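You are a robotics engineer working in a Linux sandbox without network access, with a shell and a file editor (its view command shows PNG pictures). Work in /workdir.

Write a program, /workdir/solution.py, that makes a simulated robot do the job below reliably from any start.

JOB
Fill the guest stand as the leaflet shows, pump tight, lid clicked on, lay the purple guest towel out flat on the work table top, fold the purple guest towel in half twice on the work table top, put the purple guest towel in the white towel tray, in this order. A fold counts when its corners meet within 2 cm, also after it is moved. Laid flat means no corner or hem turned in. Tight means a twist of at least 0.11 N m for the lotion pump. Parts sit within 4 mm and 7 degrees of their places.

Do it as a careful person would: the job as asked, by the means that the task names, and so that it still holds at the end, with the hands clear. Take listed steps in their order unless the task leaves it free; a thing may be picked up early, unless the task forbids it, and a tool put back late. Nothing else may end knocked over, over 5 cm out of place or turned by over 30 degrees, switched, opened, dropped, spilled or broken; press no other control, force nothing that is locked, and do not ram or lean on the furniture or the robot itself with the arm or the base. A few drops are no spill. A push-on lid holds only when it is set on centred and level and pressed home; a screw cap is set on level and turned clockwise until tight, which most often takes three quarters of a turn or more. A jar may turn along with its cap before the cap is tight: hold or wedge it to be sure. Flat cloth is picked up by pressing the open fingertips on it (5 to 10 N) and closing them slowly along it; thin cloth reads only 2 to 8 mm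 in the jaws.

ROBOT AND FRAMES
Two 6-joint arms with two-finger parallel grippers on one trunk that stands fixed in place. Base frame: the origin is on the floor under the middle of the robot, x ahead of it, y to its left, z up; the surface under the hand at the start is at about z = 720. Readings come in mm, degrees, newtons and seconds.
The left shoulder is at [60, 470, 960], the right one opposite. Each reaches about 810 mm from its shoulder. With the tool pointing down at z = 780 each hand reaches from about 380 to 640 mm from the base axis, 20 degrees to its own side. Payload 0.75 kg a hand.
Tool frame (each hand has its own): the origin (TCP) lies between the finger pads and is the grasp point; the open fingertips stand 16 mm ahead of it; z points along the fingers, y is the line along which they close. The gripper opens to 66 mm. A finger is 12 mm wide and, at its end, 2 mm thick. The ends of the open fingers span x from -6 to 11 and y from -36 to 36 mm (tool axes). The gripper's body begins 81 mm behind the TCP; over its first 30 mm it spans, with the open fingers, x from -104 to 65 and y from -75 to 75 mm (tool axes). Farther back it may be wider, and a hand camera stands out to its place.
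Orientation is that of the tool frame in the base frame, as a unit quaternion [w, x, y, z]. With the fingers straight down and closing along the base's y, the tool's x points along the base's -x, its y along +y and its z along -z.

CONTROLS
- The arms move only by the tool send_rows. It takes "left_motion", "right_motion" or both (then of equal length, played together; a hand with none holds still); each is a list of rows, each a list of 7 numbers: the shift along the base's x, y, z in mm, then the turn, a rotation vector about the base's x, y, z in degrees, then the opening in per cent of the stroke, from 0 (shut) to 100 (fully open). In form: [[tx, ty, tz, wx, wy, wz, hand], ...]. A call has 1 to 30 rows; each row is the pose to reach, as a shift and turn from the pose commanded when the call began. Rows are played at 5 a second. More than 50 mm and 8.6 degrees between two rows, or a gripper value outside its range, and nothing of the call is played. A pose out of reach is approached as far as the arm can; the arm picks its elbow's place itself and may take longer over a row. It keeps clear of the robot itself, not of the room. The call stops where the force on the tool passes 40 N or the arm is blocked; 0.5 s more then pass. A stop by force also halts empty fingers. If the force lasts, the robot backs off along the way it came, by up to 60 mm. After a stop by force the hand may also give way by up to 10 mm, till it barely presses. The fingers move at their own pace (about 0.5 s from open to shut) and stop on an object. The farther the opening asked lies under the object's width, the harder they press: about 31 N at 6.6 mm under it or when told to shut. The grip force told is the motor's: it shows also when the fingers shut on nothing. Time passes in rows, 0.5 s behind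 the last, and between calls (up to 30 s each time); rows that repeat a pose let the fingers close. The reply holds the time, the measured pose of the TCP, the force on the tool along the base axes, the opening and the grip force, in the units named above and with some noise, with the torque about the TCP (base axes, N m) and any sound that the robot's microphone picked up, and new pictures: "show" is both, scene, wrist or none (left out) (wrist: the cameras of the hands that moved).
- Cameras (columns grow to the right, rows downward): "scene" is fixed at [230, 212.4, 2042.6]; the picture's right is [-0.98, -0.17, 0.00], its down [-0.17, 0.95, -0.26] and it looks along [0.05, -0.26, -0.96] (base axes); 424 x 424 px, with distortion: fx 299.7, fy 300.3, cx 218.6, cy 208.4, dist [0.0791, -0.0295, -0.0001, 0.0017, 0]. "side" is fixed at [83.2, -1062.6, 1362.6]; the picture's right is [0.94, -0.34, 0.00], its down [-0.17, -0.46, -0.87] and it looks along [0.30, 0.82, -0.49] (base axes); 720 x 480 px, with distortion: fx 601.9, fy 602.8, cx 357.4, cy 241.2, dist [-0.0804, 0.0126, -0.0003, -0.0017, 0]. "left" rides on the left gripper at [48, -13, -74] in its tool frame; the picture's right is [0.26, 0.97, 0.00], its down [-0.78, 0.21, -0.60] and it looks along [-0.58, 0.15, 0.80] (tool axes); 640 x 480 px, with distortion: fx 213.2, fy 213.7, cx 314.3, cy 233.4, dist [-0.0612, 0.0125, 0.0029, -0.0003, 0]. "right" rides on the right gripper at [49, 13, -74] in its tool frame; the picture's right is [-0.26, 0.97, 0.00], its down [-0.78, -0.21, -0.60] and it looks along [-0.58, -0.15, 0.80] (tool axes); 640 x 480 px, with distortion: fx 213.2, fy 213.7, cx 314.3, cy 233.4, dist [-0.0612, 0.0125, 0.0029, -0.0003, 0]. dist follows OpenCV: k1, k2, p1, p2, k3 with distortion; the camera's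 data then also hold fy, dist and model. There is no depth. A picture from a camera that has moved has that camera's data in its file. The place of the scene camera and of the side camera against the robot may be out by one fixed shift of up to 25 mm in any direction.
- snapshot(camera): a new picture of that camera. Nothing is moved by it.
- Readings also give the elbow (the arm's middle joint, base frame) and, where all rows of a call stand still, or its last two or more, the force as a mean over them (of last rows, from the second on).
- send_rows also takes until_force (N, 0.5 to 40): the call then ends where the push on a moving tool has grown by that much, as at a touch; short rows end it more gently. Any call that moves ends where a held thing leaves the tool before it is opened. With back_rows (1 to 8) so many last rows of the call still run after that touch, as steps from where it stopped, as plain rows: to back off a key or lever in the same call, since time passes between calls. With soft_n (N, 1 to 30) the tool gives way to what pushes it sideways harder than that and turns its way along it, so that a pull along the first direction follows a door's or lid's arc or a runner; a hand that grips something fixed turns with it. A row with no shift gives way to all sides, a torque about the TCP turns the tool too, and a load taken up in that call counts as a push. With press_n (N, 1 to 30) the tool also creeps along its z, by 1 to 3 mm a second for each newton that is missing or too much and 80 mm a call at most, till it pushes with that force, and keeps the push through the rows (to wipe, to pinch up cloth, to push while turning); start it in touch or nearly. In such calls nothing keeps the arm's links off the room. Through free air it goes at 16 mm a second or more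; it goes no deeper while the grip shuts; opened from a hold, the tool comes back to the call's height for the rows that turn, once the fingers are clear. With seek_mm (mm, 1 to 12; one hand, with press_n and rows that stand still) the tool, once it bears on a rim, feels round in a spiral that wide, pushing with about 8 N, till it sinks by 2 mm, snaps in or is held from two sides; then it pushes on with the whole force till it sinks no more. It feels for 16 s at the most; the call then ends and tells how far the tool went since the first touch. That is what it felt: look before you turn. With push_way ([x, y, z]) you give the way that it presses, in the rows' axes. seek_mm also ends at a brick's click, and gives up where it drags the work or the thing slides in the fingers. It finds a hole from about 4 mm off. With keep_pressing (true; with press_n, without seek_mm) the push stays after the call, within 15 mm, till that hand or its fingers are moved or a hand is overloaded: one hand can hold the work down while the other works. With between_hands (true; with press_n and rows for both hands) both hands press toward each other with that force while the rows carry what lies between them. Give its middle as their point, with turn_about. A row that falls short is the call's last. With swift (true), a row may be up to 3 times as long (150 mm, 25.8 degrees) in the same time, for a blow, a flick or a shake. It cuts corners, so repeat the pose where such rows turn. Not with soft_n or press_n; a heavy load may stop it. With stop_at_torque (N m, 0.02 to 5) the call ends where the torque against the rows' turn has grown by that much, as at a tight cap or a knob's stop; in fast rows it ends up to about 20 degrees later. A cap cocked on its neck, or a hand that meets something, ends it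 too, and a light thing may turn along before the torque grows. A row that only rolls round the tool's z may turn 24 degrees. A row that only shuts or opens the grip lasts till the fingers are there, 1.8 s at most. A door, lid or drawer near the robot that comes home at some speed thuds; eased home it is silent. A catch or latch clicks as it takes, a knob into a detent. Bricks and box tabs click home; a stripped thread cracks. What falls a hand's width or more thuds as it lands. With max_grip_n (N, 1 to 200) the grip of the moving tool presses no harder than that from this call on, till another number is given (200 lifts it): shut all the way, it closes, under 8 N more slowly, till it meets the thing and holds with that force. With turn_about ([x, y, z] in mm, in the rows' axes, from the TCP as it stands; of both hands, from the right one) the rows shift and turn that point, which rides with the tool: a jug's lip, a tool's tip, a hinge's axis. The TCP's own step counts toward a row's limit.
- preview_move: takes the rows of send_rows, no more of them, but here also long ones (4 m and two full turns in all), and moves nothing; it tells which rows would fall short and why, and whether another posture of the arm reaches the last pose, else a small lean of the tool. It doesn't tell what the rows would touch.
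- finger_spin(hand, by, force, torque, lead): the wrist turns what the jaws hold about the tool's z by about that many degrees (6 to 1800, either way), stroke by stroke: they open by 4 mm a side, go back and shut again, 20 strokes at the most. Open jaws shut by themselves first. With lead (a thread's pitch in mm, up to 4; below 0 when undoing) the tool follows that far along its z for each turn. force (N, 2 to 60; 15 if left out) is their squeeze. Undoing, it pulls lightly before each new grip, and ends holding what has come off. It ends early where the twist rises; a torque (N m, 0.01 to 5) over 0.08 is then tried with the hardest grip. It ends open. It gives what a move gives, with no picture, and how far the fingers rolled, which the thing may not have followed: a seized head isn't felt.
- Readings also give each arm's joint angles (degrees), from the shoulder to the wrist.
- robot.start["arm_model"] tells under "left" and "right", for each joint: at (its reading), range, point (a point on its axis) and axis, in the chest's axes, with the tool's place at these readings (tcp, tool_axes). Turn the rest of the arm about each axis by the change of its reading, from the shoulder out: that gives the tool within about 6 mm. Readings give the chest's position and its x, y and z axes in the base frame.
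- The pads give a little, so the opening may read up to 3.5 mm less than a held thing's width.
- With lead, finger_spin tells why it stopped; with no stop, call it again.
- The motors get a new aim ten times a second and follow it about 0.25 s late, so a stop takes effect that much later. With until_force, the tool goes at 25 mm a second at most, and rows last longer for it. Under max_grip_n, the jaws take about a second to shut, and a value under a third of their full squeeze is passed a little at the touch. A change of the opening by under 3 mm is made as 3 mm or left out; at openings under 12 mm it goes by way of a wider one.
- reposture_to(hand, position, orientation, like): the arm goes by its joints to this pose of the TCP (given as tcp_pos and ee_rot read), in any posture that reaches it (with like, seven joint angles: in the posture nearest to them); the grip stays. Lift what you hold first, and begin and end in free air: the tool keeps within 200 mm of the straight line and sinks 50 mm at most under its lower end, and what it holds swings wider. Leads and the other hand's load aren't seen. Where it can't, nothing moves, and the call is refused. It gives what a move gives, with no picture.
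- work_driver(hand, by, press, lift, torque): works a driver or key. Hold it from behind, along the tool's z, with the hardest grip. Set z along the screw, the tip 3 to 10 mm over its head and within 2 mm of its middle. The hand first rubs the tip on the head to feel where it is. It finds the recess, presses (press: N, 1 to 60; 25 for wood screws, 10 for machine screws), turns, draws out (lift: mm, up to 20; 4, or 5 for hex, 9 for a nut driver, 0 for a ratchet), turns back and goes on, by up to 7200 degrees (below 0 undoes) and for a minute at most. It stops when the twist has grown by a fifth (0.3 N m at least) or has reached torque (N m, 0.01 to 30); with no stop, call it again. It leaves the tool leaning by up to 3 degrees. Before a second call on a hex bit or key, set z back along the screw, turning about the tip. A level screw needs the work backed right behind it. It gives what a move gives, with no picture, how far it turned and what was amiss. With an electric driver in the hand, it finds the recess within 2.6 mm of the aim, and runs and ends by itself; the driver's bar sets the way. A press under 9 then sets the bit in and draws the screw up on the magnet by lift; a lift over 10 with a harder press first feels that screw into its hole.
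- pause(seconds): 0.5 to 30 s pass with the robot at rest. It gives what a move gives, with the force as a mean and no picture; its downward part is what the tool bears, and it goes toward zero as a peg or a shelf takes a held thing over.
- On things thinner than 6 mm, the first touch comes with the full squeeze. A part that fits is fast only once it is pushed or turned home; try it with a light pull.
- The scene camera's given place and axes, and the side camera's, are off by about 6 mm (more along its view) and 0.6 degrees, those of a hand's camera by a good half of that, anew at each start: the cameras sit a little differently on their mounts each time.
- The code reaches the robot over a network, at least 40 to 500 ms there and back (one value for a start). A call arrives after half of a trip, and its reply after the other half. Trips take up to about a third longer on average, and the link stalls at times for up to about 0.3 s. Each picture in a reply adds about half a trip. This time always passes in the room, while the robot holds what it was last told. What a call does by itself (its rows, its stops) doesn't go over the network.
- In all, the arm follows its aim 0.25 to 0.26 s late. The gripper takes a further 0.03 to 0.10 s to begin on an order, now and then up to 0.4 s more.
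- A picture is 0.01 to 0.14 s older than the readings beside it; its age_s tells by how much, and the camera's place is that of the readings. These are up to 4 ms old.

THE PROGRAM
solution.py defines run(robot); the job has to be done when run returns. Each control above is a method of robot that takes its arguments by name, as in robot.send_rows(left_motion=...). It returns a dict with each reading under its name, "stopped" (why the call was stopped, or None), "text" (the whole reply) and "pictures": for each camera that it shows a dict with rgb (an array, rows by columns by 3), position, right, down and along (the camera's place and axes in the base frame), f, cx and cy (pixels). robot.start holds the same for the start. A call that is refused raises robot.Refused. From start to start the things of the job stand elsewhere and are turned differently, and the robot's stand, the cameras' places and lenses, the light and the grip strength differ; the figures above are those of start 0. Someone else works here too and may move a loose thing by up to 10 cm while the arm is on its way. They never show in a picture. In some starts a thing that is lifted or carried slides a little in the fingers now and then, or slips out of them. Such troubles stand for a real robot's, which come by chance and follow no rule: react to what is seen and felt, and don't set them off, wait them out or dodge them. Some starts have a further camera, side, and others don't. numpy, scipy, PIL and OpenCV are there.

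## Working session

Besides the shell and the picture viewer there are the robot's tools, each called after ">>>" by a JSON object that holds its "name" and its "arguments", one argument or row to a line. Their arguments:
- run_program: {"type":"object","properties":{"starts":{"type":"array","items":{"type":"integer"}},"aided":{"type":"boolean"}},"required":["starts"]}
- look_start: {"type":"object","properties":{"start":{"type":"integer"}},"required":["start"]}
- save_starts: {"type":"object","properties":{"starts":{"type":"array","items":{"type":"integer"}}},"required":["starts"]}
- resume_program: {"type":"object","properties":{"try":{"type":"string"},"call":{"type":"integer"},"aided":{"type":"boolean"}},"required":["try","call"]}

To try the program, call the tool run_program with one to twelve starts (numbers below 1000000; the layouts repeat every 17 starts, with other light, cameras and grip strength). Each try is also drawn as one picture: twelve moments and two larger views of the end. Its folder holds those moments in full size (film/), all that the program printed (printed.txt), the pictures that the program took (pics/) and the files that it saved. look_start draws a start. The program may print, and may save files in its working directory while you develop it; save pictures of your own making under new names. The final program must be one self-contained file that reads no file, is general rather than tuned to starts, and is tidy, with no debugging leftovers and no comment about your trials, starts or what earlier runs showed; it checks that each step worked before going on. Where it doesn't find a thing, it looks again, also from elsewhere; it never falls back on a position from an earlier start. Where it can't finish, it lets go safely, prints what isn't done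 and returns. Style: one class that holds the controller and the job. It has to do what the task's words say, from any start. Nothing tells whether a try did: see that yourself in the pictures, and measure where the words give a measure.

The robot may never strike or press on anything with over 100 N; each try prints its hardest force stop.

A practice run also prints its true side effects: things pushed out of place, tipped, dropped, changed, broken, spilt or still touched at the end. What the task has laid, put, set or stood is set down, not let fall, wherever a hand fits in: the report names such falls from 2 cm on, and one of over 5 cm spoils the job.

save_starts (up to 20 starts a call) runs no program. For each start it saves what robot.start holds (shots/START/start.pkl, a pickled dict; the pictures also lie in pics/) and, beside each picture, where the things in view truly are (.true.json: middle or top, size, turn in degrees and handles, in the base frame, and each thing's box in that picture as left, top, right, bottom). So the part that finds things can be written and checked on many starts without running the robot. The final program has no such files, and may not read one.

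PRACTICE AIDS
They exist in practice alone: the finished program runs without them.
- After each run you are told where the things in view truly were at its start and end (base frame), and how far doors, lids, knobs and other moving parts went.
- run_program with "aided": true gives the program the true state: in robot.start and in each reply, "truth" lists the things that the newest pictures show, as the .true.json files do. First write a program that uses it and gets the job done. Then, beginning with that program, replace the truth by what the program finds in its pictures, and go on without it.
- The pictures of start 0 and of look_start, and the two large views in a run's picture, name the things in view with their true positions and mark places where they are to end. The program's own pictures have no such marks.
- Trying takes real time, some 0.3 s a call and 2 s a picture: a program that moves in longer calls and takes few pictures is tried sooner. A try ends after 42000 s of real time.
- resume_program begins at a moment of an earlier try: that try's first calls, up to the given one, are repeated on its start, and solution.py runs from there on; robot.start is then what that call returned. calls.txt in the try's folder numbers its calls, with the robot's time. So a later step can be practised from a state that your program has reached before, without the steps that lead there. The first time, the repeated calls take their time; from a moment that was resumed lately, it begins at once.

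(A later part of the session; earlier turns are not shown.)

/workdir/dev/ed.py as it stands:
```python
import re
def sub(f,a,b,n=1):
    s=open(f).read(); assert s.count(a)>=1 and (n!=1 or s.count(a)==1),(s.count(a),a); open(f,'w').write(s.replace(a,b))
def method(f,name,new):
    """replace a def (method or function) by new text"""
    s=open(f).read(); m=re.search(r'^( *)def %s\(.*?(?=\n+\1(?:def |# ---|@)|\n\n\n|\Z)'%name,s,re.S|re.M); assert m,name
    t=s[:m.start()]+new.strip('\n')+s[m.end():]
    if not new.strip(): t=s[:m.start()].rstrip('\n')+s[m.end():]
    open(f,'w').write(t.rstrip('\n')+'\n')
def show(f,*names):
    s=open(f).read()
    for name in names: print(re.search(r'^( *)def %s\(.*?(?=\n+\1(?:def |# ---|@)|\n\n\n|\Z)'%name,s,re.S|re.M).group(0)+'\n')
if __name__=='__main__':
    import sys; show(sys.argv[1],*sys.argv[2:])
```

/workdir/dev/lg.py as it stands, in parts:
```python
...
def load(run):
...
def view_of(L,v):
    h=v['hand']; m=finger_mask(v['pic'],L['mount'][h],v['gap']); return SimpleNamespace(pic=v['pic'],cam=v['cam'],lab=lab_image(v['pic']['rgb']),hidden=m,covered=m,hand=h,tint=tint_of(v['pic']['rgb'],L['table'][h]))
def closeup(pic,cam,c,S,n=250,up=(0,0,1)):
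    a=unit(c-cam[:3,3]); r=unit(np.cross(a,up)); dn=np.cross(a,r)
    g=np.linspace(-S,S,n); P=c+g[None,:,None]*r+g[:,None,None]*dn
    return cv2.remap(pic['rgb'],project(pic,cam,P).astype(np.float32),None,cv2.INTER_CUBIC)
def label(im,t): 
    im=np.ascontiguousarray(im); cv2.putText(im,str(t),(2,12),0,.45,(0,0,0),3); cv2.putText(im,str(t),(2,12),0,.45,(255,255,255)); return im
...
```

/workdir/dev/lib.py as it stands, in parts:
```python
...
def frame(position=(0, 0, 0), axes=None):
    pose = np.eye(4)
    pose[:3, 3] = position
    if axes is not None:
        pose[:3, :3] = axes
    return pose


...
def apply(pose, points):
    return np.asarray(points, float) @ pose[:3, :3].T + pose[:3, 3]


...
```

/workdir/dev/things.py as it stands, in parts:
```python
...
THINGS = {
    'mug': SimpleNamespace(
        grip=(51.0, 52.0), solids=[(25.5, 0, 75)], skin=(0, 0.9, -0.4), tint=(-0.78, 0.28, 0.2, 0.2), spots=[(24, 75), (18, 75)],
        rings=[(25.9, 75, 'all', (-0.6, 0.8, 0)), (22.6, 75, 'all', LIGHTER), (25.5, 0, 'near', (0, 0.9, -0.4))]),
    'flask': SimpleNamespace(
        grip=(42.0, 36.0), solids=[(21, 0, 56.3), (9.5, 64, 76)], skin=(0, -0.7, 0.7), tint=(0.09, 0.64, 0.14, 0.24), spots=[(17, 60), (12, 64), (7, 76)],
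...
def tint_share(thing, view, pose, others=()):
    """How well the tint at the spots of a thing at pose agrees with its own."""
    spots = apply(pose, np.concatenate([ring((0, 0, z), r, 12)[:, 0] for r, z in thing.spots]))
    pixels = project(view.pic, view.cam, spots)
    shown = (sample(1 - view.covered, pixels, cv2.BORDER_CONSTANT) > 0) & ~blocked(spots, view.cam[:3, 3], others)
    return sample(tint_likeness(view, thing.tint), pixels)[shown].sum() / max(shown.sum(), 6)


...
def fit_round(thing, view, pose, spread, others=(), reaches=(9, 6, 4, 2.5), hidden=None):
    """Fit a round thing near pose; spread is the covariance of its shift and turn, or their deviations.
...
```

>>> {"name": "run_program", "arguments": {
  "starts": [17,18,19,21,22,23,24,26,27,33,3],
  "aided": true
}}

```text
start 17: the program ran to its end; ended at 18 s after 7 calls; force stops 0; side effects: guest lid is still touched; picture: runs/050_start17/film.png
truly, at the start (base frame, mm): guest stand middle [510.0, -390.0, 745.0], turned -90.0 degrees; round soap dish middle [369.0, -325.0, 739.0], turned -94.0 degrees; round rose soap middle [304.0, -321.0, 736.0], turned -94.0 degrees; tooth mug middle [365.0, -398.0, 763.0], turned -94.0 degrees; guest toothbrush middle [263.0, -408.0, 736.0], turned -4.0 degrees; lotion flask middle [301.0, -378.0, 763.0], turned -94.0 degrees; cotton wool pot middle [302.0, -439.0, 745.0], turned -94.0 degrees; lotion pump middle [351.0, -479.0, 759.0], turned -94.0 degrees; wooden pot lid middle [478.0, -442.0, 756.0], turned -90.0 degrees; purple guest towel middle [426.0, -70.0, 739.0], its own corners [[344.0, 19.0, 724.0], [419.0, -93.0, 723.0], [344.0, -180.0, 723.0], [556.0, -42.0, 723.0]], 30% lying open; work table top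 top [600.0, -38.0, 720.0], turned -90.0 degrees; guest towel tray top [456.0, 278.0, 725.0], turned -85.0 degrees; toiletries tray middle [317.0, -397.0, 745.0], turned -94.0 degrees; white towel tray middle [456.0, 278.0, 735.0], turned -85.0 degrees
truly, at the end (base frame, mm): guest stand middle [510.0, -390.0, 745.0], turned -90.0 degrees; round soap dish middle [369.0, -325.0, 739.0], turned -94.0 degrees; round rose soap middle [304.0, -321.0, 736.0], turned -94.0 degrees; tooth mug middle [365.0, -398.0, 763.0], turned -94.0 degrees; guest toothbrush middle [263.0, -408.0, 736.0], turned -4.0 degrees; lotion flask middle [301.0, -378.0, 763.0], turned -94.0 degrees; cotton wool pot middle [302.0, -439.0, 745.0], turned -94.0 degrees; lotion pump middle [351.0, -479.0, 759.0], turned -94.0 degrees; wooden pot lid middle [479.0, -443.0, 756.0], turned -90.0 degrees; purple guest towel middle [426.0, -70.0, 739.0], its own corners [[344.0, 19.0, 724.0], [419.0, -93.0, 723.0], [344.0, -180.0, 723.0], [556.0, -42.0, 723.0]], 30% lying open; work table top top [600.0, -38.0, 720.0], turned -90.0 degrees; guest towel tray top [456.0, 278.0, 725.0], turned -85.0 degrees; toiletries tray middle [317.0, -397.0, 745.0], turned -94.0 degrees; damp guest towel middle [452.0, -822.0, 775.0], its own corners [[543.0, -791.0, 763.0], [444.0, -736.0, 763.0], [294.0, -914.0, 763.0], [549.0, -928.0, 764.0]], 49% lying open; white towel tray middle [456.0, 278.0, 735.0], turned -85.0 degrees; wet flannel middle [747.0, -780.0, 775.0], its own corners [[873.0, -762.0, 763.0], [786.0, -758.0, 763.0], [600.0, -811.0, 763.0], [793.0, -874.0, 763.0]], 49% lying open
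there is no room for the hand; trying again
CRASH Trouble('there is no room for the hand')

start 18: the program ran to its end; ended at 20 s after 9 calls; force stops 0; side effects: guest lid is still touched; picture: runs/050_start18/film.png
truly, at the start (base frame, mm): guest stand middle [510.0, -390.0, 745.0], turned -90.0 degrees; round soap dish middle [375.0, -315.0, 739.0], turned -90.0 degrees; round rose soap middle [310.0, -315.0, 736.0], turned -90.0 degrees; tooth mug middle [376.0, -388.0, 763.0], turned -90.0 degrees; guest toothbrush middle [275.0, -406.0, 736.0], turned 0.0 degrees; lotion flask middle [311.0, -372.0, 763.0], turned -90.0 degrees; cotton wool pot middle [316.0, -433.0, 745.0], turned -90.0 degrees; lotion pump middle [368.0, -470.0, 759.0], turned -90.0 degrees; wooden pot lid middle [478.0, -442.0, 756.0], turned -90.0 degrees; purple guest towel middle [426.0, -70.0, 739.0], its own corners [[344.0, 19.0, 724.0], [419.0, -93.0, 723.0], [344.0, -180.0, 723.0], [556.0, -42.0, 723.0]], 30% lying open; work table top top [600.0, -38.0, 720.0], turned -90.0 degrees; guest towel tray top [403.0, 280.0, 725.0], turned -89.0 degrees; toiletries tray middle [328.0, -390.0, 745.0], turned -90.0 degrees; white towel tray middle [403.0, 280.0, 735.0], turned -89.0 degrees
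truly, at the end (base frame, mm): guest stand middle [510.0, -390.0, 745.0], turned -90.0 degrees; round soap dish middle [375.0, -315.0, 739.0], turned -90.0 degrees; round rose soap middle [310.0, -315.0, 736.0], turned -90.0 degrees; tooth mug middle [376.0, -388.0, 763.0], turned -90.0 degrees; guest toothbrush middle [275.0, -406.0, 736.0], turned 0.0 degrees; lotion flask middle [311.0, -372.0, 763.0], turned -90.0 degrees; cotton wool pot middle [316.0, -433.0, 745.0], turned -90.0 degrees; lotion pump middle [368.0, -470.0, 759.0], turned -90.0 degrees; wooden pot lid middle [480.0, -443.0, 756.0], turned -91.0 degrees; purple guest towel middle [426.0, -70.0, 739.0], its own corners [[344.0, 19.0, 724.0], [419.0, -93.0, 723.0], [344.0, -180.0, 723.0], [556.0, -42.0, 723.0]], 30% lying open; work table top top [600.0, -38.0, 720.0], turned -90.0 degrees; guest towel tray top [403.0, 280.0, 725.0], turned -89.0 degrees; toiletries tray middle [328.0, -390.0, 745.0], turned -90.0 degrees; damp guest towel middle [452.0, -822.0, 775.0], its own corners [[543.0, -791.0, 763.0], [444.0, -736.0, 763.0], [294.0, -914.0, 763.0], [549.0, -928.0, 764.0]], 49% lying open; white towel tray middle [403.0, 280.0, 735.0], turned -89.0 degrees; wet flannel middle [747.0, -780.0, 775.0], its own corners [[873.0, -762.0, 763.0], [786.0, -758.0, 763.0], [600.0, -811.0, 763.0], [793.0, -874.0, 763.0]], 49% lying open
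there is no room for the hand; trying again
CRASH Trouble('there is no room for the hand')

start 19: the program ran to its end; ended at 21 s after 8 calls; force stops 0; side effects: guest lid is still touched; picture: runs/050_start19/film.png
truly, at the start (base frame, mm): guest stand middle [510.0, -440.0, 745.0], turned -90.0 degrees; round soap dish middle [373.0, -388.0, 739.0], turned -94.0 degrees; round rose soap middle [308.0, -383.0, 736.0], turned -94.0 degrees; tooth mug middle [369.0, -460.0, 763.0], turned -94.0 degrees; guest toothbrush middle [267.0, -470.0, 736.0], turned -4.0 degrees; lotion flask middle [305.0, -440.0, 763.0], turned -94.0 degrees; cotton wool pot middle [306.0, -501.0, 745.0], turned -94.0 degrees; lotion pump middle [354.0, -542.0, 759.0], turned -94.0 degrees; wooden pot lid middle [478.0, -492.0, 756.0], turned -90.0 degrees; purple guest towel middle [426.0, -120.0, 739.0], its own corners [[344.0, -31.0, 724.0], [419.0, -143.0, 723.0], [344.0, -230.0, 723.0], [556.0, -92.0, 723.0]], 30% lying open; work table top top [600.0, -88.0, 720.0], turned -90.0 degrees; guest towel tray top [414.0, 245.0, 725.0], turned -58.0 degrees; toiletries tray middle [321.0, -459.0, 745.0], turned -94.0 degrees; white towel tray middle [414.0, 245.0, 735.0], turned -58.0 degrees
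truly, at the end (base frame, mm): guest stand middle [510.0, -440.0, 745.0], turned -90.0 degrees; round soap dish middle [373.0, -388.0, 739.0], turned -94.0 degrees; round rose soap middle [308.0, -383.0, 736.0], turned -94.0 degrees; tooth mug middle [369.0, -460.0, 763.0], turned -94.0 degrees; guest toothbrush middle [267.0, -470.0, 736.0], turned -4.0 degrees; lotion flask middle [305.0, -440.0, 763.0], turned -94.0 degrees; cotton wool pot middle [306.0, -501.0, 745.0], turned -94.0 degrees; lotion pump middle [354.0, -542.0, 759.0], turned -94.0 degrees; wooden pot lid middle [478.0, -491.0, 756.0], turned -90.0 degrees; purple guest towel middle [426.0, -120.0, 739.0], its own corners [[344.0, -31.0, 724.0], [419.0, -143.0, 723.0], [344.0, -230.0, 723.0], [556.0, -92.0, 723.0]], 30% lying open; work table top top [600.0, -88.0, 720.0], turned -90.0 degrees; guest towel tray top [414.0, 245.0, 725.0], turned -58.0 degrees; toiletries tray middle [321.0, -459.0, 745.0], turned -94.0 degrees; damp guest towel middle [452.0, -872.0, 775.0], its own corners [[543.0, -841.0, 763.0], [444.0, -786.0, 763.0], [294.0, -964.0, 763.0], [549.0, -978.0, 764.0]], 49% lying open; white towel tray middle [414.0, 245.0, 735.0], turned -58.0 degrees; guest stand leaflet middle [830.0, -292.0, 853.0], turned -97.0 degrees
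there is no room for the hand; trying again
CRASH Trouble('there is no room for the hand')

start 21: the program ran to its end; ended at 17 s after 6 calls; force stops 0; side effects: guest lid is still touched; picture: runs/050_start21/film.png
truly, at the start (base frame, mm): guest stand middle [460.0, -390.0, 745.0], turned -90.0 degrees; round soap dish middle [309.0, -333.0, 739.0], turned -85.0 degrees; round rose soap middle [244.0, -338.0, 736.0], turned -85.0 degrees; tooth mug middle [316.0, -406.0, 763.0], turned -85.0 degrees; guest toothbrush middle [217.0, -432.0, 736.0], turned 5.0 degrees; lotion flask middle [250.0, -395.0, 763.0], turned -85.0 degrees; cotton wool pot middle [260.0, -455.0, 745.0], turned -85.0 degrees; lotion pump middle [314.0, -488.0, 759.0], turned -85.0 degrees; wooden pot lid middle [428.0, -442.0, 756.0], turned -90.0 degrees; purple guest towel middle [376.0, -70.0, 739.0], its own corners [[294.0, 19.0, 724.0], [369.0, -93.0, 723.0], [294.0, -180.0, 723.0], [506.0, -42.0, 723.0]], 30% lying open; work table top top [550.0, -38.0, 720.0], turned -90.0 degrees; guest towel tray top [352.0, 260.0, 725.0], turned -85.0 degrees; toiletries tray middle [268.0, -412.0, 745.0], turned -85.0 degrees; white towel tray middle [352.0, 260.0, 735.0], turned -85.0 degrees
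truly, at the end (base frame, mm): guest stand middle [460.0, -390.0, 745.0], turned -90.0 degrees; round soap dish middle [309.0, -333.0, 739.0], turned -85.0 degrees; round rose soap middle [244.0, -338.0, 736.0], turned -85.0 degrees; tooth mug middle [316.0, -406.0, 763.0], turned -85.0 degrees; guest toothbrush middle [217.0, -432.0, 736.0], turned 5.0 degrees; lotion flask middle [250.0, -395.0, 763.0], turned -85.0 degrees; cotton wool pot middle [260.0, -455.0, 745.0], turned -85.0 degrees; lotion pump middle [314.0, -488.0, 759.0], turned -85.0 degrees; wooden pot lid middle [428.0, -442.0, 756.0], turned -90.0 degrees; purple guest towel middle [376.0, -70.0, 739.0], its own corners [[294.0, 19.0, 724.0], [369.0, -93.0, 723.0], [294.0, -180.0, 723.0], [506.0, -42.0, 723.0]], 30% lying open; work table top top [550.0, -38.0, 720.0], turned -90.0 degrees; guest towel tray top [352.0, 260.0, 725.0], turned -85.0 degrees; toiletries tray middle [268.0, -412.0, 745.0], turned -85.0 degrees; white towel tray middle [352.0, 260.0, 735.0], turned -85.0 degrees; damp guest towel middle [402.0, -822.0, 775.0], its own corners [[493.0, -791.0, 763.0], [394.0, -736.0, 763.0], [244.0, -914.0, 763.0], [499.0, -928.0, 764.0]], 49% lying open; guest stand leaflet middle [780.0, -200.0, 853.0], turned -102.0 degrees
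there is no room for the hand; trying again
CRASH Trouble('there is no room for the hand')

start 22: the program ran to its end; ended at 290 s after 145 calls; force stops 0; side effects: none; picture: runs/050_start22/film.png
truly, at the start (base frame, mm): guest stand middle [460.0, -390.0, 745.0], turned -90.0 degrees; round soap dish middle [325.0, -315.0, 739.0], turned -90.0 degrees; round rose soap middle [260.0, -315.0, 736.0], turned -90.0 degrees; tooth mug middle [326.0, -388.0, 763.0], turned -90.0 degrees; guest toothbrush middle [225.0, -406.0, 736.0], turned 0.0 degrees; lotion flask middle [261.0, -372.0, 763.0], turned -90.0 degrees; cotton wool pot middle [266.0, -433.0, 745.0], turned -90.0 degrees; lotion pump middle [318.0, -470.0, 759.0], turned -90.0 degrees; wooden pot lid middle [428.0, -442.0, 756.0], turned -90.0 degrees; purple guest towel middle [376.0, -70.0, 739.0], its own corners [[294.0, 19.0, 724.0], [369.0, -93.0, 723.0], [294.0, -180.0, 723.0], [506.0, -42.0, 723.0]], 30% lying open; work table top top [550.0, -38.0, 720.0], turned -90.0 degrees; guest towel tray top [403.0, 285.0, 725.0], turned -123.0 degrees; toiletries tray middle [278.0, -390.0, 745.0], turned -90.0 degrees; white towel tray middle [403.0, 285.0, 735.0], turned -123.0 degrees
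truly, at the end (base frame, mm): guest stand middle [460.0, -390.0, 745.0], turned -90.0 degrees; round soap dish middle [325.0, -315.0, 739.0], turned -90.0 degrees; round rose soap middle [260.0, -315.0, 736.0], turned -90.0 degrees; tooth mug middle [326.0, -388.0, 763.0], turned -90.0 degrees; guest toothbrush middle [225.0, -406.0, 736.0], turned 0.0 degrees; lotion flask middle [261.0, -372.0, 763.0], turned -90.0 degrees; cotton wool pot middle [266.0, -433.0, 745.0], turned -90.0 degrees; lotion pump middle [318.0, -470.0, 759.0], turned -90.0 degrees; wooden pot lid middle [429.0, -442.0, 756.0], turned -90.0 degrees; purple guest towel middle [376.0, -70.0, 739.0], its own corners [[294.0, 19.0, 724.0], [369.0, -93.0, 723.0], [294.0, -180.0, 723.0], [506.0, -42.0, 723.0]], 30% lying open; work table top top [550.0, -38.0, 720.0], turned -90.0 degrees; guest towel tray top [403.0, 285.0, 725.0], turned -123.0 degrees; toiletries tray middle [278.0, -390.0, 745.0], turned -90.0 degrees; damp guest towel middle [402.0, -822.0, 775.0], its own corners [[493.0, -791.0, 763.0], [394.0, -736.0, 763.0], [244.0, -914.0, 763.0], [499.0, -928.0, 764.0]], 49% lying open; white towel tray middle [403.0, 285.0, 735.0], turned -123.0 degrees; wet flannel middle [697.0, -780.0, 775.0], its own corners [[823.0, -762.0, 763.0], [736.0, -758.0, 763.0], [550.0, -811.0, 763.0], [743.0, -874.0, 763.0]], 49% lying open
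the lid could not be picked up; trying again
the lid could not be picked up; trying again
the lid could not be picked up; trying again
CRASH Trouble('the lid could not be picked up')

start 23: the program ran to its end; ended at 20 s after 7 calls; force stops 0; side effects: guest lid is still touched; picture: runs/050_start23/film.png
truly, at the start (base frame, mm): guest stand middle [560.0, -390.0, 745.0], turned -90.0 degrees; round soap dish middle [416.0, -316.0, 739.0], turned -89.0 degrees; round rose soap middle [351.0, -317.0, 736.0], turned -89.0 degrees; tooth mug middle [419.0, -389.0, 763.0], turned -89.0 degrees; guest toothbrush middle [318.0, -409.0, 736.0], turned 1.0 degrees; lotion flask middle [354.0, -374.0, 763.0], turned -89.0 degrees; cotton wool pot middle [360.0, -435.0, 745.0], turned -89.0 degrees; lotion pump middle [412.0, -471.0, 759.0], turned -89.0 degrees; wooden pot lid middle [528.0, -442.0, 756.0], turned -90.0 degrees; purple guest towel middle [476.0, -70.0, 739.0], its own corners [[394.0, 19.0, 724.0], [469.0, -93.0, 723.0], [394.0, -180.0, 723.0], [606.0, -42.0, 723.0]], 30% lying open; work table top top [650.0, -38.0, 720.0], turned -90.0 degrees; guest towel tray top [455.0, 297.0, 725.0], turned -102.0 degrees; toiletries tray middle [371.0, -392.0, 745.0], turned -89.0 degrees; white towel tray middle [455.0, 297.0, 735.0], turned -102.0 degrees
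truly, at the end (base frame, mm): guest stand middle [560.0, -390.0, 745.0], turned -90.0 degrees; round soap dish middle [416.0, -316.0, 739.0], turned -89.0 degrees; round rose soap middle [351.0, -317.0, 736.0], turned -89.0 degrees; tooth mug middle [419.0, -389.0, 763.0], turned -89.0 degrees; guest toothbrush middle [318.0, -409.0, 736.0], turned 1.0 degrees; lotion flask middle [354.0, -374.0, 763.0], turned -89.0 degrees; cotton wool pot middle [360.0, -435.0, 745.0], turned -89.0 degrees; lotion pump middle [412.0, -471.0, 759.0], turned -89.0 degrees; wooden pot lid middle [528.0, -444.0, 756.0], turned -90.0 degrees; purple guest towel middle [476.0, -70.0, 739.0], its own corners [[394.0, 19.0, 724.0], [469.0, -93.0, 723.0], [394.0, -180.0, 723.0], [606.0, -42.0, 723.0]], 30% lying open; work table top top [650.0, -38.0, 720.0], turned -90.0 degrees; guest towel tray top [455.0, 297.0, 725.0], turned -102.0 degrees; toiletries tray middle [371.0, -392.0, 745.0], turned -89.0 degrees; damp guest towel middle [502.0, -822.0, 775.0], its own corners [[593.0, -791.0, 763.0], [494.0, -736.0, 763.0], [344.0, -914.0, 763.0], [599.0, -928.0, 764.0]], 49% lying open; white towel tray middle [455.0, 297.0, 735.0], turned -102.0 degrees; wet flannel middle [797.0, -780.0, 775.0], its own corners [[923.0, -762.0, 763.0], [836.0, -758.0, 763.0], [650.0, -811.0, 763.0], [843.0, -874.0, 763.0]], 49% lying open
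there is no room for the hand; trying again
CRASH Trouble('there is no room for the hand')

start 24: the program ran to its end; ended at 17 s after 7 calls; force stops 0; side effects: guest lid is still touched; picture: runs/050_start24/film.png
truly, at the start (base frame, mm): guest stand middle [560.0, -390.0, 745.0], turned -90.0 degrees; round soap dish middle [412.0, -334.0, 739.0], turned -89.0 degrees; round rose soap middle [347.0, -336.0, 736.0], turned -89.0 degrees; tooth mug middle [415.0, -407.0, 763.0], turned -89.0 degrees; guest toothbrush middle [314.0, -427.0, 736.0], turned 1.0 degrees; lotion flask middle [349.0, -393.0, 763.0], turned -89.0 degrees; cotton wool pot middle [356.0, -454.0, 745.0], turned -89.0 degrees; lotion pump middle [408.0, -489.0, 759.0], turned -89.0 degrees; wooden pot lid middle [528.0, -442.0, 756.0], turned -90.0 degrees; purple guest towel middle [476.0, -70.0, 739.0], its own corners [[394.0, 19.0, 724.0], [469.0, -93.0, 723.0], [394.0, -180.0, 723.0], [606.0, -42.0, 723.0]], 30% lying open; work table top top [650.0, -38.0, 720.0], turned -90.0 degrees; guest towel tray top [488.0, 303.0, 725.0], turned -114.0 degrees; toiletries tray middle [367.0, -410.0, 745.0], turned -89.0 degrees; white towel tray middle [488.0, 303.0, 735.0], turned -114.0 degrees
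truly, at the end (base frame, mm): guest stand middle [560.0, -390.0, 745.0], turned -90.0 degrees; round soap dish middle [412.0, -334.0, 739.0], turned -89.0 degrees; round rose soap middle [347.0, -336.0, 736.0], turned -89.0 degrees; tooth mug middle [415.0, -407.0, 763.0], turned -89.0 degrees; guest toothbrush middle [314.0, -427.0, 736.0], turned 1.0 degrees; lotion flask middle [349.0, -393.0, 763.0], turned -89.0 degrees; cotton wool pot middle [356.0, -454.0, 745.0], turned -89.0 degrees; lotion pump middle [408.0, -489.0, 759.0], turned -89.0 degrees; wooden pot lid middle [528.0, -442.0, 756.0], turned -90.0 degrees; purple guest towel middle [476.0, -70.0, 739.0], its own corners [[394.0, 19.0, 724.0], [469.0, -93.0, 723.0], [394.0, -180.0, 723.0], [606.0, -42.0, 723.0]], 30% lying open; work table top top [650.0, -38.0, 720.0], turned -90.0 degrees; guest towel tray top [488.0, 303.0, 725.0], turned -114.0 degrees; toiletries tray middle [367.0, -410.0, 745.0], turned -89.0 degrees; damp guest towel middle [502.0, -822.0, 775.0], its own corners [[593.0, -791.0, 763.0], [494.0, -736.0, 763.0], [344.0, -914.0, 763.0], [599.0, -928.0, 764.0]], 49% lying open; white towel tray middle [488.0, 303.0, 735.0], turned -114.0 degrees; guest stand leaflet middle [870.0, -201.0, 853.0], turned -88.0 degrees
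there is no room for the hand; trying again
CRASH Trouble('there is no room for the hand')

start 26: the program ran to its end; ended at 18 s after 7 calls; force stops 0; side effects: guest lid is still touched; picture: runs/050_start26/film.png
truly, at the start (base frame, mm): guest stand middle [510.0, -390.0, 745.0], turned -90.0 degrees; round soap dish middle [366.0, -333.0, 739.0], turned -91.0 degrees; round rose soap middle [301.0, -332.0, 736.0], turned -91.0 degrees; tooth mug middle [366.0, -406.0, 763.0], turned -91.0 degrees; guest toothbrush middle [265.0, -422.0, 736.0], turned -1.0 degrees; lotion flask middle [301.0, -389.0, 763.0], turned -91.0 degrees; cotton wool pot middle [305.0, -450.0, 745.0], turned -91.0 degrees; lotion pump middle [356.0, -488.0, 759.0], turned -91.0 degrees; wooden pot lid middle [478.0, -442.0, 756.0], turned -90.0 degrees; purple guest towel middle [426.0, -70.0, 739.0], its own corners [[344.0, 19.0, 724.0], [419.0, -93.0, 723.0], [344.0, -180.0, 723.0], [556.0, -42.0, 723.0]], 30% lying open; work table top top [600.0, -38.0, 720.0], turned -90.0 degrees; guest towel tray top [431.0, 292.0, 725.0], turned -78.0 degrees; toiletries tray middle [318.0, -407.0, 745.0], turned -91.0 degrees; white towel tray middle [431.0, 292.0, 735.0], turned -78.0 degrees; damp guest towel middle [452.0, -822.0, 775.0], its own corners [[543.0, -791.0, 763.0], [444.0, -736.0, 763.0], [294.0, -914.0, 763.0], [549.0, -928.0, 764.0]], 49% lying open
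truly, at the end (base frame, mm): guest stand middle [510.0, -390.0, 745.0], turned -90.0 degrees; round soap dish middle [366.0, -333.0, 739.0], turned -91.0 degrees; round rose soap middle [301.0, -332.0, 736.0], turned -91.0 degrees; tooth mug middle [366.0, -406.0, 763.0], turned -91.0 degrees; guest toothbrush middle [265.0, -422.0, 736.0], turned -1.0 degrees; lotion flask middle [301.0, -389.0, 763.0], turned -91.0 degrees; cotton wool pot middle [305.0, -450.0, 745.0], turned -91.0 degrees; lotion pump middle [356.0, -488.0, 759.0], turned -91.0 degrees; wooden pot lid middle [478.0, -442.0, 756.0], turned -90.0 degrees; purple guest towel middle [426.0, -70.0, 739.0], its own corners [[344.0, 19.0, 724.0], [419.0, -93.0, 723.0], [344.0, -180.0, 723.0], [556.0, -42.0, 723.0]], 30% lying open; work table top top [600.0, -38.0, 720.0], turned -90.0 degrees; guest towel tray top [431.0, 292.0, 725.0], turned -78.0 degrees; toiletries tray middle [318.0, -407.0, 745.0], turned -91.0 degrees; damp guest towel middle [452.0, -822.0, 775.0], its own corners [[543.0, -791.0, 763.0], [444.0, -736.0, 763.0], [294.0, -914.0, 763.0], [549.0, -928.0, 764.0]], 49% lying open; white towel tray middle [431.0, 292.0, 735.0], turned -78.0 degrees; guest stand leaflet middle [860.0, -231.0, 853.0], turned -93.0 degrees
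there is no room for the hand; trying again
CRASH Trouble('there is no room for the hand')

start 27: the program ran to its end; ended at 20 s after 7 calls; force stops 0; side effects: guest lid is still touched; picture: runs/050_start27/film.png
truly, at the start (base frame, mm): guest stand middle [589.0, -392.0, 745.0], turned -87.0 degrees; round soap dish middle [425.0, -315.0, 739.0], turned -90.0 degrees; round rose soap middle [360.0, -315.0, 736.0], turned -90.0 degrees; tooth mug middle [426.0, -388.0, 763.0], turned -90.0 degrees; guest toothbrush middle [325.0, -406.0, 736.0], turned 0.0 degrees; lotion flask middle [361.0, -372.0, 763.0], turned -90.0 degrees; cotton wool pot middle [366.0, -433.0, 745.0], turned -90.0 degrees; lotion pump middle [418.0, -470.0, 759.0], turned -90.0 degrees; wooden pot lid middle [559.0, -445.0, 756.0], turned -87.0 degrees; purple guest towel middle [476.0, -70.0, 739.0], its own corners [[394.0, 19.0, 724.0], [469.0, -93.0, 723.0], [394.0, -180.0, 723.0], [606.0, -42.0, 723.0]], 30% lying open; work table top top [650.0, -38.0, 720.0], turned -90.0 degrees; guest towel tray top [466.0, 252.0, 725.0], turned -73.0 degrees; toiletries tray middle [378.0, -390.0, 745.0], turned -90.0 degrees; white towel tray middle [466.0, 252.0, 735.0], turned -73.0 degrees
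truly, at the end (base frame, mm): guest stand middle [589.0, -392.0, 745.0], turned -87.0 degrees; round soap dish middle [425.0, -315.0, 739.0], turned -90.0 degrees; round rose soap middle [360.0, -315.0, 736.0], turned -90.0 degrees; tooth mug middle [426.0, -388.0, 763.0], turned -90.0 degrees; guest toothbrush middle [325.0, -406.0, 736.0], turned 0.0 degrees; lotion flask middle [361.0, -372.0, 763.0], turned -90.0 degrees; cotton wool pot middle [366.0, -433.0, 745.0], turned -90.0 degrees; lotion pump middle [418.0, -470.0, 759.0], turned -90.0 degrees; wooden pot lid middle [559.0, -445.0, 756.0], turned -87.0 degrees; purple guest towel middle [476.0, -70.0, 739.0], its own corners [[394.0, 19.0, 724.0], [469.0, -93.0, 723.0], [394.0, -180.0, 723.0], [606.0, -42.0, 723.0]], 30% lying open; work table top top [650.0, -38.0, 720.0], turned -90.0 degrees; guest towel tray top [466.0, 252.0, 725.0], turned -73.0 degrees; toiletries tray middle [378.0, -390.0, 745.0], turned -90.0 degrees; damp guest towel middle [502.0, -822.0, 775.0], its own corners [[593.0, -791.0, 763.0], [494.0, -736.0, 763.0], [344.0, -914.0, 763.0], [599.0, -928.0, 764.0]], 49% lying open; guest stand leaflet middle [929.0, -254.0, 853.0], turned -91.0 degrees; wet flannel middle [797.0, -780.0, 775.0], its own corners [[923.0, -762.0, 763.0], [836.0, -758.0, 763.0], [650.0, -811.0, 763.0], [843.0, -874.0, 763.0]], 49% lying open
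there is no room for the hand; trying again
CRASH Trouble('there is no room for the hand')

start 33: the program ran to its end; ended at 19 s after 7 calls; force stops 0; side effects: guest lid is still touched; picture: runs/050_start33/film.png
truly, at the start (base frame, mm): guest stand middle [560.0, -340.0, 745.0], turned -90.0 degrees; round soap dish middle [425.0, -265.0, 739.0], turned -90.0 degrees; round rose soap middle [360.0, -265.0, 736.0], turned -90.0 degrees; tooth mug middle [426.0, -338.0, 763.0], turned -90.0 degrees; guest toothbrush middle [325.0, -356.0, 736.0], turned 0.0 degrees; lotion flask middle [361.0, -322.0, 763.0], turned -90.0 degrees; cotton wool pot middle [366.0, -383.0, 745.0], turned -90.0 degrees; lotion pump middle [418.0, -420.0, 759.0], turned -90.0 degrees; wooden pot lid middle [528.0, -392.0, 756.0], turned -90.0 degrees; purple guest towel middle [476.0, -20.0, 739.0], its own corners [[394.0, 69.0, 724.0], [469.0, -43.0, 723.0], [394.0, -130.0, 723.0], [606.0, 8.0, 723.0]], 30% lying open; work table top top [650.0, 12.0, 720.0], turned -90.0 degrees; guest towel tray top [482.0, 339.0, 725.0], turned -86.0 degrees; toiletries tray middle [378.0, -340.0, 745.0], turned -90.0 degrees; white towel tray middle [482.0, 339.0, 735.0], turned -86.0 degrees
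truly, at the end (base frame, mm): guest stand middle [560.0, -340.0, 745.0], turned -90.0 degrees; round soap dish middle [425.0, -265.0, 739.0], turned -90.0 degrees; round rose soap middle [360.0, -265.0, 736.0], turned -90.0 degrees; tooth mug middle [426.0, -338.0, 763.0], turned -90.0 degrees; guest toothbrush middle [325.0, -356.0, 736.0], turned 0.0 degrees; lotion flask middle [361.0, -322.0, 763.0], turned -90.0 degrees; cotton wool pot middle [366.0, -383.0, 745.0], turned -90.0 degrees; lotion pump middle [418.0, -420.0, 759.0], turned -90.0 degrees; wooden pot lid middle [528.0, -391.0, 756.0], turned -90.0 degrees; purple guest towel middle [476.0, -20.0, 739.0], its own corners [[394.0, 69.0, 724.0], [469.0, -43.0, 723.0], [394.0, -130.0, 723.0], [606.0, 8.0, 723.0]], 30% lying open; work table top top [650.0, 12.0, 720.0], turned -90.0 degrees; guest towel tray top [482.0, 339.0, 725.0], turned -86.0 degrees; toiletries tray middle [378.0, -340.0, 745.0], turned -90.0 degrees; damp guest towel middle [502.0, -772.0, 775.0], its own corners [[593.0, -741.0, 763.0], [494.0, -686.0, 763.0], [344.0, -864.0, 763.0], [599.0, -878.0, 764.0]], 49% lying open; guest stand leaflet middle [904.0, -203.0, 853.0], turned -97.0 degrees; wet flannel middle [797.0, -730.0, 775.0], its own corners [[923.0, -712.0, 763.0], [836.0, -708.0, 763.0], [650.0, -761.0, 763.0], [843.0, -824.0, 763.0]], 49% lying open
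there is no room for the hand; trying again
CRASH Trouble('there is no room for the hand')

start 3: the program ran to its end; ended at 19 s after 8 calls; force stops 0; side effects: guest lid is still touched; picture: runs/050_start3/film.png
truly, at the start (base frame, mm): guest stand middle [510.0, -340.0, 745.0], turned -90.0 degrees; round soap dish middle [367.0, -277.0, 739.0], turned -89.0 degrees; round rose soap middle [302.0, -278.0, 736.0], turned -89.0 degrees; tooth mug middle [369.0, -350.0, 763.0], turned -89.0 degrees; guest toothbrush middle [268.0, -369.0, 736.0], turned 1.0 degrees; lotion flask middle [304.0, -335.0, 763.0], turned -89.0 degrees; cotton wool pot middle [310.0, -396.0, 745.0], turned -89.0 degrees; lotion pump middle [362.0, -432.0, 759.0], turned -89.0 degrees; wooden pot lid middle [478.0, -392.0, 756.0], turned -90.0 degrees; purple guest towel middle [426.0, -20.0, 739.0], its own corners [[344.0, 69.0, 724.0], [419.0, -43.0, 723.0], [344.0, -130.0, 723.0], [556.0, 8.0, 723.0]], 30% lying open; work table top top [600.0, 12.0, 720.0], turned -90.0 degrees; guest towel tray top [449.0, 334.0, 725.0], turned -99.0 degrees; toiletries tray middle [321.0, -353.0, 745.0], turned -89.0 degrees; white towel tray middle [449.0, 334.0, 735.0], turned -99.0 degrees
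truly, at the end (base frame, mm): guest stand middle [510.0, -340.0, 745.0], turned -90.0 degrees; round soap dish middle [367.0, -277.0, 739.0], turned -89.0 degrees; round rose soap middle [302.0, -278.0, 736.0], turned -89.0 degrees; tooth mug middle [369.0, -350.0, 763.0], turned -89.0 degrees; guest toothbrush middle [268.0, -369.0, 736.0], turned 1.0 degrees; lotion flask middle [304.0, -335.0, 763.0], turned -89.0 degrees; cotton wool pot middle [310.0, -396.0, 745.0], turned -89.0 degrees; lotion pump middle [362.0, -432.0, 759.0], turned -89.0 degrees; wooden pot lid middle [478.0, -392.0, 756.0], turned -90.0 degrees; purple guest towel middle [426.0, -20.0, 739.0], its own corners [[344.0, 69.0, 724.0], [419.0, -43.0, 723.0], [344.0, -130.0, 723.0], [556.0, 8.0, 723.0]], 30% lying open; work table top top [600.0, 12.0, 720.0], turned -90.0 degrees; guest towel tray top [449.0, 334.0, 725.0], turned -99.0 degrees; toiletries tray middle [321.0, -353.0, 745.0], turned -89.0 degrees; damp guest towel middle [452.0, -772.0, 775.0], its own corners [[543.0, -741.0, 763.0], [444.0, -686.0, 763.0], [294.0, -864.0, 763.0], [549.0, -878.0, 764.0]], 49% lying open; guest stand leaflet middle [865.0, -203.0, 853.0], turned -96.0 degrees; wet flannel middle [747.0, -730.0, 775.0], its own corners [[873.0, -712.0, 763.0], [786.0, -708.0, 763.0], [600.0, -761.0, 763.0], [793.0, -824.0, 763.0]], 49% lying open
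there is no room for the hand; trying again
CRASH Trouble('there is no room for the hand')
```

```bash
cd /workdir/dev; head -5 ../runs/050_start22/log.txt | cut -c1-200; cat > t69.py <<'E'
from lg import *
L=load('050_start22')
for k,l in enumerate(L['log'][:14]):
    r=l['reply']; print(k+1,l['name'],{a:b for a,b in l['args'].items() if 'motion' not in a},r.get('right_tcp_pos'),r.get('right_opening'),r.get('stopped'))
ims=[]
for v in L['views'][1:7]:
    if 'lid' in v['stands']:
        c=apply(v['boards']['stand'],v['stands']['lid'][1]); w=view_of(L,v)
        pose,_,share=fit_round(THINGS['lid'],w,frame(c),[4,4,.6,.2,.2,.1],[],hidden=w.covered)
        print(v['call'],share,tint_share(THINGS['lid'],w,pose,[]),L['table'])
        ims.append(label(closeup(v['pic'],v['cam'],c,70,300),v['call']))
Image.fromarray(np.hstack(ims)).save('/workdir/v/b.png')
E
python t69.py; python ed.py things.py tint_share fit_round round_guesses; python ed.py shapes.py table_colour tint_of
```

```text
  STOP 5 stopped in row 6 (right hand): the force on the tool changed by as much as was asked; the commanded pose now lies on the row's line, as far along as the tool got ["stopped in row 6 (right han
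  STOP 13 stopped in row 6 (right hand): the force on the tool changed by as much as was asked; the commanded pose now lies on the row's line, as far along as the tool got ["stopped in row 6 (right ha
  STOP 21 stopped in row 6 (right hand): the force on the tool changed by as much as was asked; the commanded pose now lies on the row's line, as far along as the tool got ["stopped in row 6 (right ha
  STOP 28 stopped in row 6 (right hand): the force on the tool changed by as much as was asked; the commanded pose now lies on the row's line, as far along as the tool got ["stopped in row 6 (right ha
  STOP 34 stopped in row 6 (right hand): the force on the tool changed by as much as was asked; the commanded pose now lies on the row's line, as far along as the tool got ["stopped in row 6 (right ha
1 send_rows {'show': 'wrist'} [497.6, -410.0, 905.6] 65.9 None
2 send_rows {'show': 'wrist'} [319.5, -402.2, 898.3] 65.9 None
3 send_rows {'show': 'wrist'} [422.9, -441.9, 811.9] 36.2 None
4 send_rows {'show': 'wrist'} [427.9, -442.9, 788.2] 36.2 None
5 send_rows {'show': 'none', 'until_force': 12} [427.5, -443.0, 772.8] 36.2 stopped in row 6 (right hand): the force on the tool changed by as much as was asked; the commanded pose now lies on the row's line, as far along as the tool got
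6 send_rows {} [427.5, -443.0, 772.8] 36.2 None
7 send_rows {'show': 'none'} [426.4, -442.8, 793.8] 36.2 None
8 send_rows {'show': 'wrist'} [462.1, -453.3, 896.9] 65.9 None
9 send_rows {'show': 'wrist'} [431.2, -444.9, 812.8] 36.0 None
10 send_rows {'show': 'wrist'} [425.3, -442.4, 787.3] 36.0 None
11 send_rows {'show': 'none'} [431.2, -443.2, 789.8] 36.0 None
12 send_rows {'show': 'none'} [429.0, -443.3, 788.8] 36.0 None
13 send_rows {'show': 'none', 'until_force': 12} [426.2, -443.2, 772.7] 36.0 stopped in row 6 (right hand): the force on the tool changed by as much as was asked; the commanded pose now lies on the row's line, as far along as the tool got
14 send_rows {} [426.6, -443.0, 773.0] 36.0 None
2 0.6883116883116883 0.9392643769582113 {'left': array([200., 160., 100.]), 'right': array([158., 123.,  76.])}
3 0.8051948051948052 0.8941115538279215 {'left': array([200., 160., 100.]), 'right': array([158., 123.,  76.])}
4 0.7536231884057971 0.837572429491126 {'left': array([200., 160., 100.]), 'right': array([158., 123.,  76.])}
9 0.8082191780821918 0.9422383308410645 {'left': array([200., 160., 100.]), 'right': array([158., 123.,  76.])}
def tint_share(thing, view, pose, others=()):
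    """How well the tint at the spots of a thing at pose agrees with its own."""
    spots = apply(pose, np.concatenate([ring((0, 0, z), r, 12)[:, 0] for r, z in thing.spots]))
    pixels = project(view.pic, view.cam, spots)
    shown = (sample(1 - view.covered, pixels, cv2.BORDER_CONSTANT) > 0) & ~blocked(spots, view.cam[:3, 3], others)
    return sample(tint_likeness(view, thing.tint), pixels)[shown].sum() / max(shown.sum(), 6)

def fit_round(thing, view, pose, spread, others=(), reaches=(9, 6, 4, 2.5), hidden=None):
    """Fit a round thing near pose; spread is the covariance of its shift and turn, or their deviations.

    Gives the pose, its covariance, and the share of its visible outline that lies on edges."""
    eye, hidden = view.cam[:3, 3], view.hidden if hidden is None else hidden
    local = apply(inverse(pose), eye)
    chords, contrast = brush_outline(local) if thing is THINGS['brush'] else round_outline(thing, local)
    free = ~blocked(apply(pose, chords[:, 0]), eye, others)
    x, cov, seen, miss = fit_edges(view.lab, lambda x: project(view.pic, view.cam, apply(nudged(pose, x), chords)),
                                   lambda x, c: (free & (sample(hidden, c[:, 0]) == 0), contrast),
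                                   np.zeros(6), spread, reaches)
    return nudged(pose, x), cov, (miss < 1.0).sum() / max(seen.sum(), 0.5 * len(chords))

def round_guesses(thing, view, feet, count=3):
    """Of the places feet, those where the picture looks most like the thing: (score, place) each."""
    clear = (1 - view.hidden).astype(np.float32)

    def mean_at(image, places, points):
        pixels = project(view.pic, view.cam, places[:, None] + points)
        weight = sample(clear, pixels, cv2.BORDER_CONSTANT)
        return sample(image, pixels), weight / np.maximum(weight.sum(1, keepdims=True), 0.6 * len(points))

    spots = np.concatenate([ring((0, 0, z), r, 8)[:, 0] for r, z in thing.spots])
    colour = np.prod(mean_at(tint_likeness(view, thing.tint), feet, spots), axis=0).sum(1)
    feet, colour = feet[colour > 0.25], colour[colour > 0.25]
    if not len(feet):
        return []
    radius, height, _, contrast = max(thing.rings, key=lambda r: r[:2])
    contrast = contrast if any(contrast) else thing.skin
    image = view.lab @ np.float32(contrast)
    inner, weight = mean_at(image, feet, ring((0, 0, height), radius - 1.7, 20)[:, 0])
    outer, _ = mean_at(image, feet, ring((0, 0, height), radius + 2.3, 20)[:, 0])
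    score, found = colour * (np.tanh((outer - inner) / 10) * weight).sum(1), []
    while len(found) < count and score.max() > 0.08:
        found.append((score.max(), feet[score.argmax()]))
        score = np.where(np.linalg.norm(feet - found[-1][1], axis=1) < 8, 0, score)
    return found

def table_colour(pic, cam, hidden):
    """The colour of the bare table in a picture, or None if little of it shows."""
    x, y = np.meshgrid(np.arange(260, 780, 8.0), np.arange(-560, 420, 8.0))
    pixels = project(pic, cam, np.stack([x, y, TABLE + 0 * x], -1)).reshape(-1, 2)
    colours = sample(pic['rgb'], pixels)[sample(1 - hidden, pixels, cv2.BORDER_CONSTANT) > 0].astype(float)
    red, green, blue = colours.T
    colours = colours[(red > 1.05 * green) & (green > 1.12 * blue) & (green > 70) & (red < 1.5 * green)]
    return np.median(colours, axis=0) if len(colours) > 40 else None

def tint_of(rgb, table):
    """Per pixel: redness, blueness and lightness as logarithms, each against the table's colour."""
    logs = np.log((cv2.GaussianBlur(rgb.astype(np.float32), (0, 0), 0.8) + 8) / (np.float32(table) + 8))
    return np.dstack([logs[..., 0] - logs[..., 1], logs[..., 2] - logs[..., 1], logs.mean(2)])
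```

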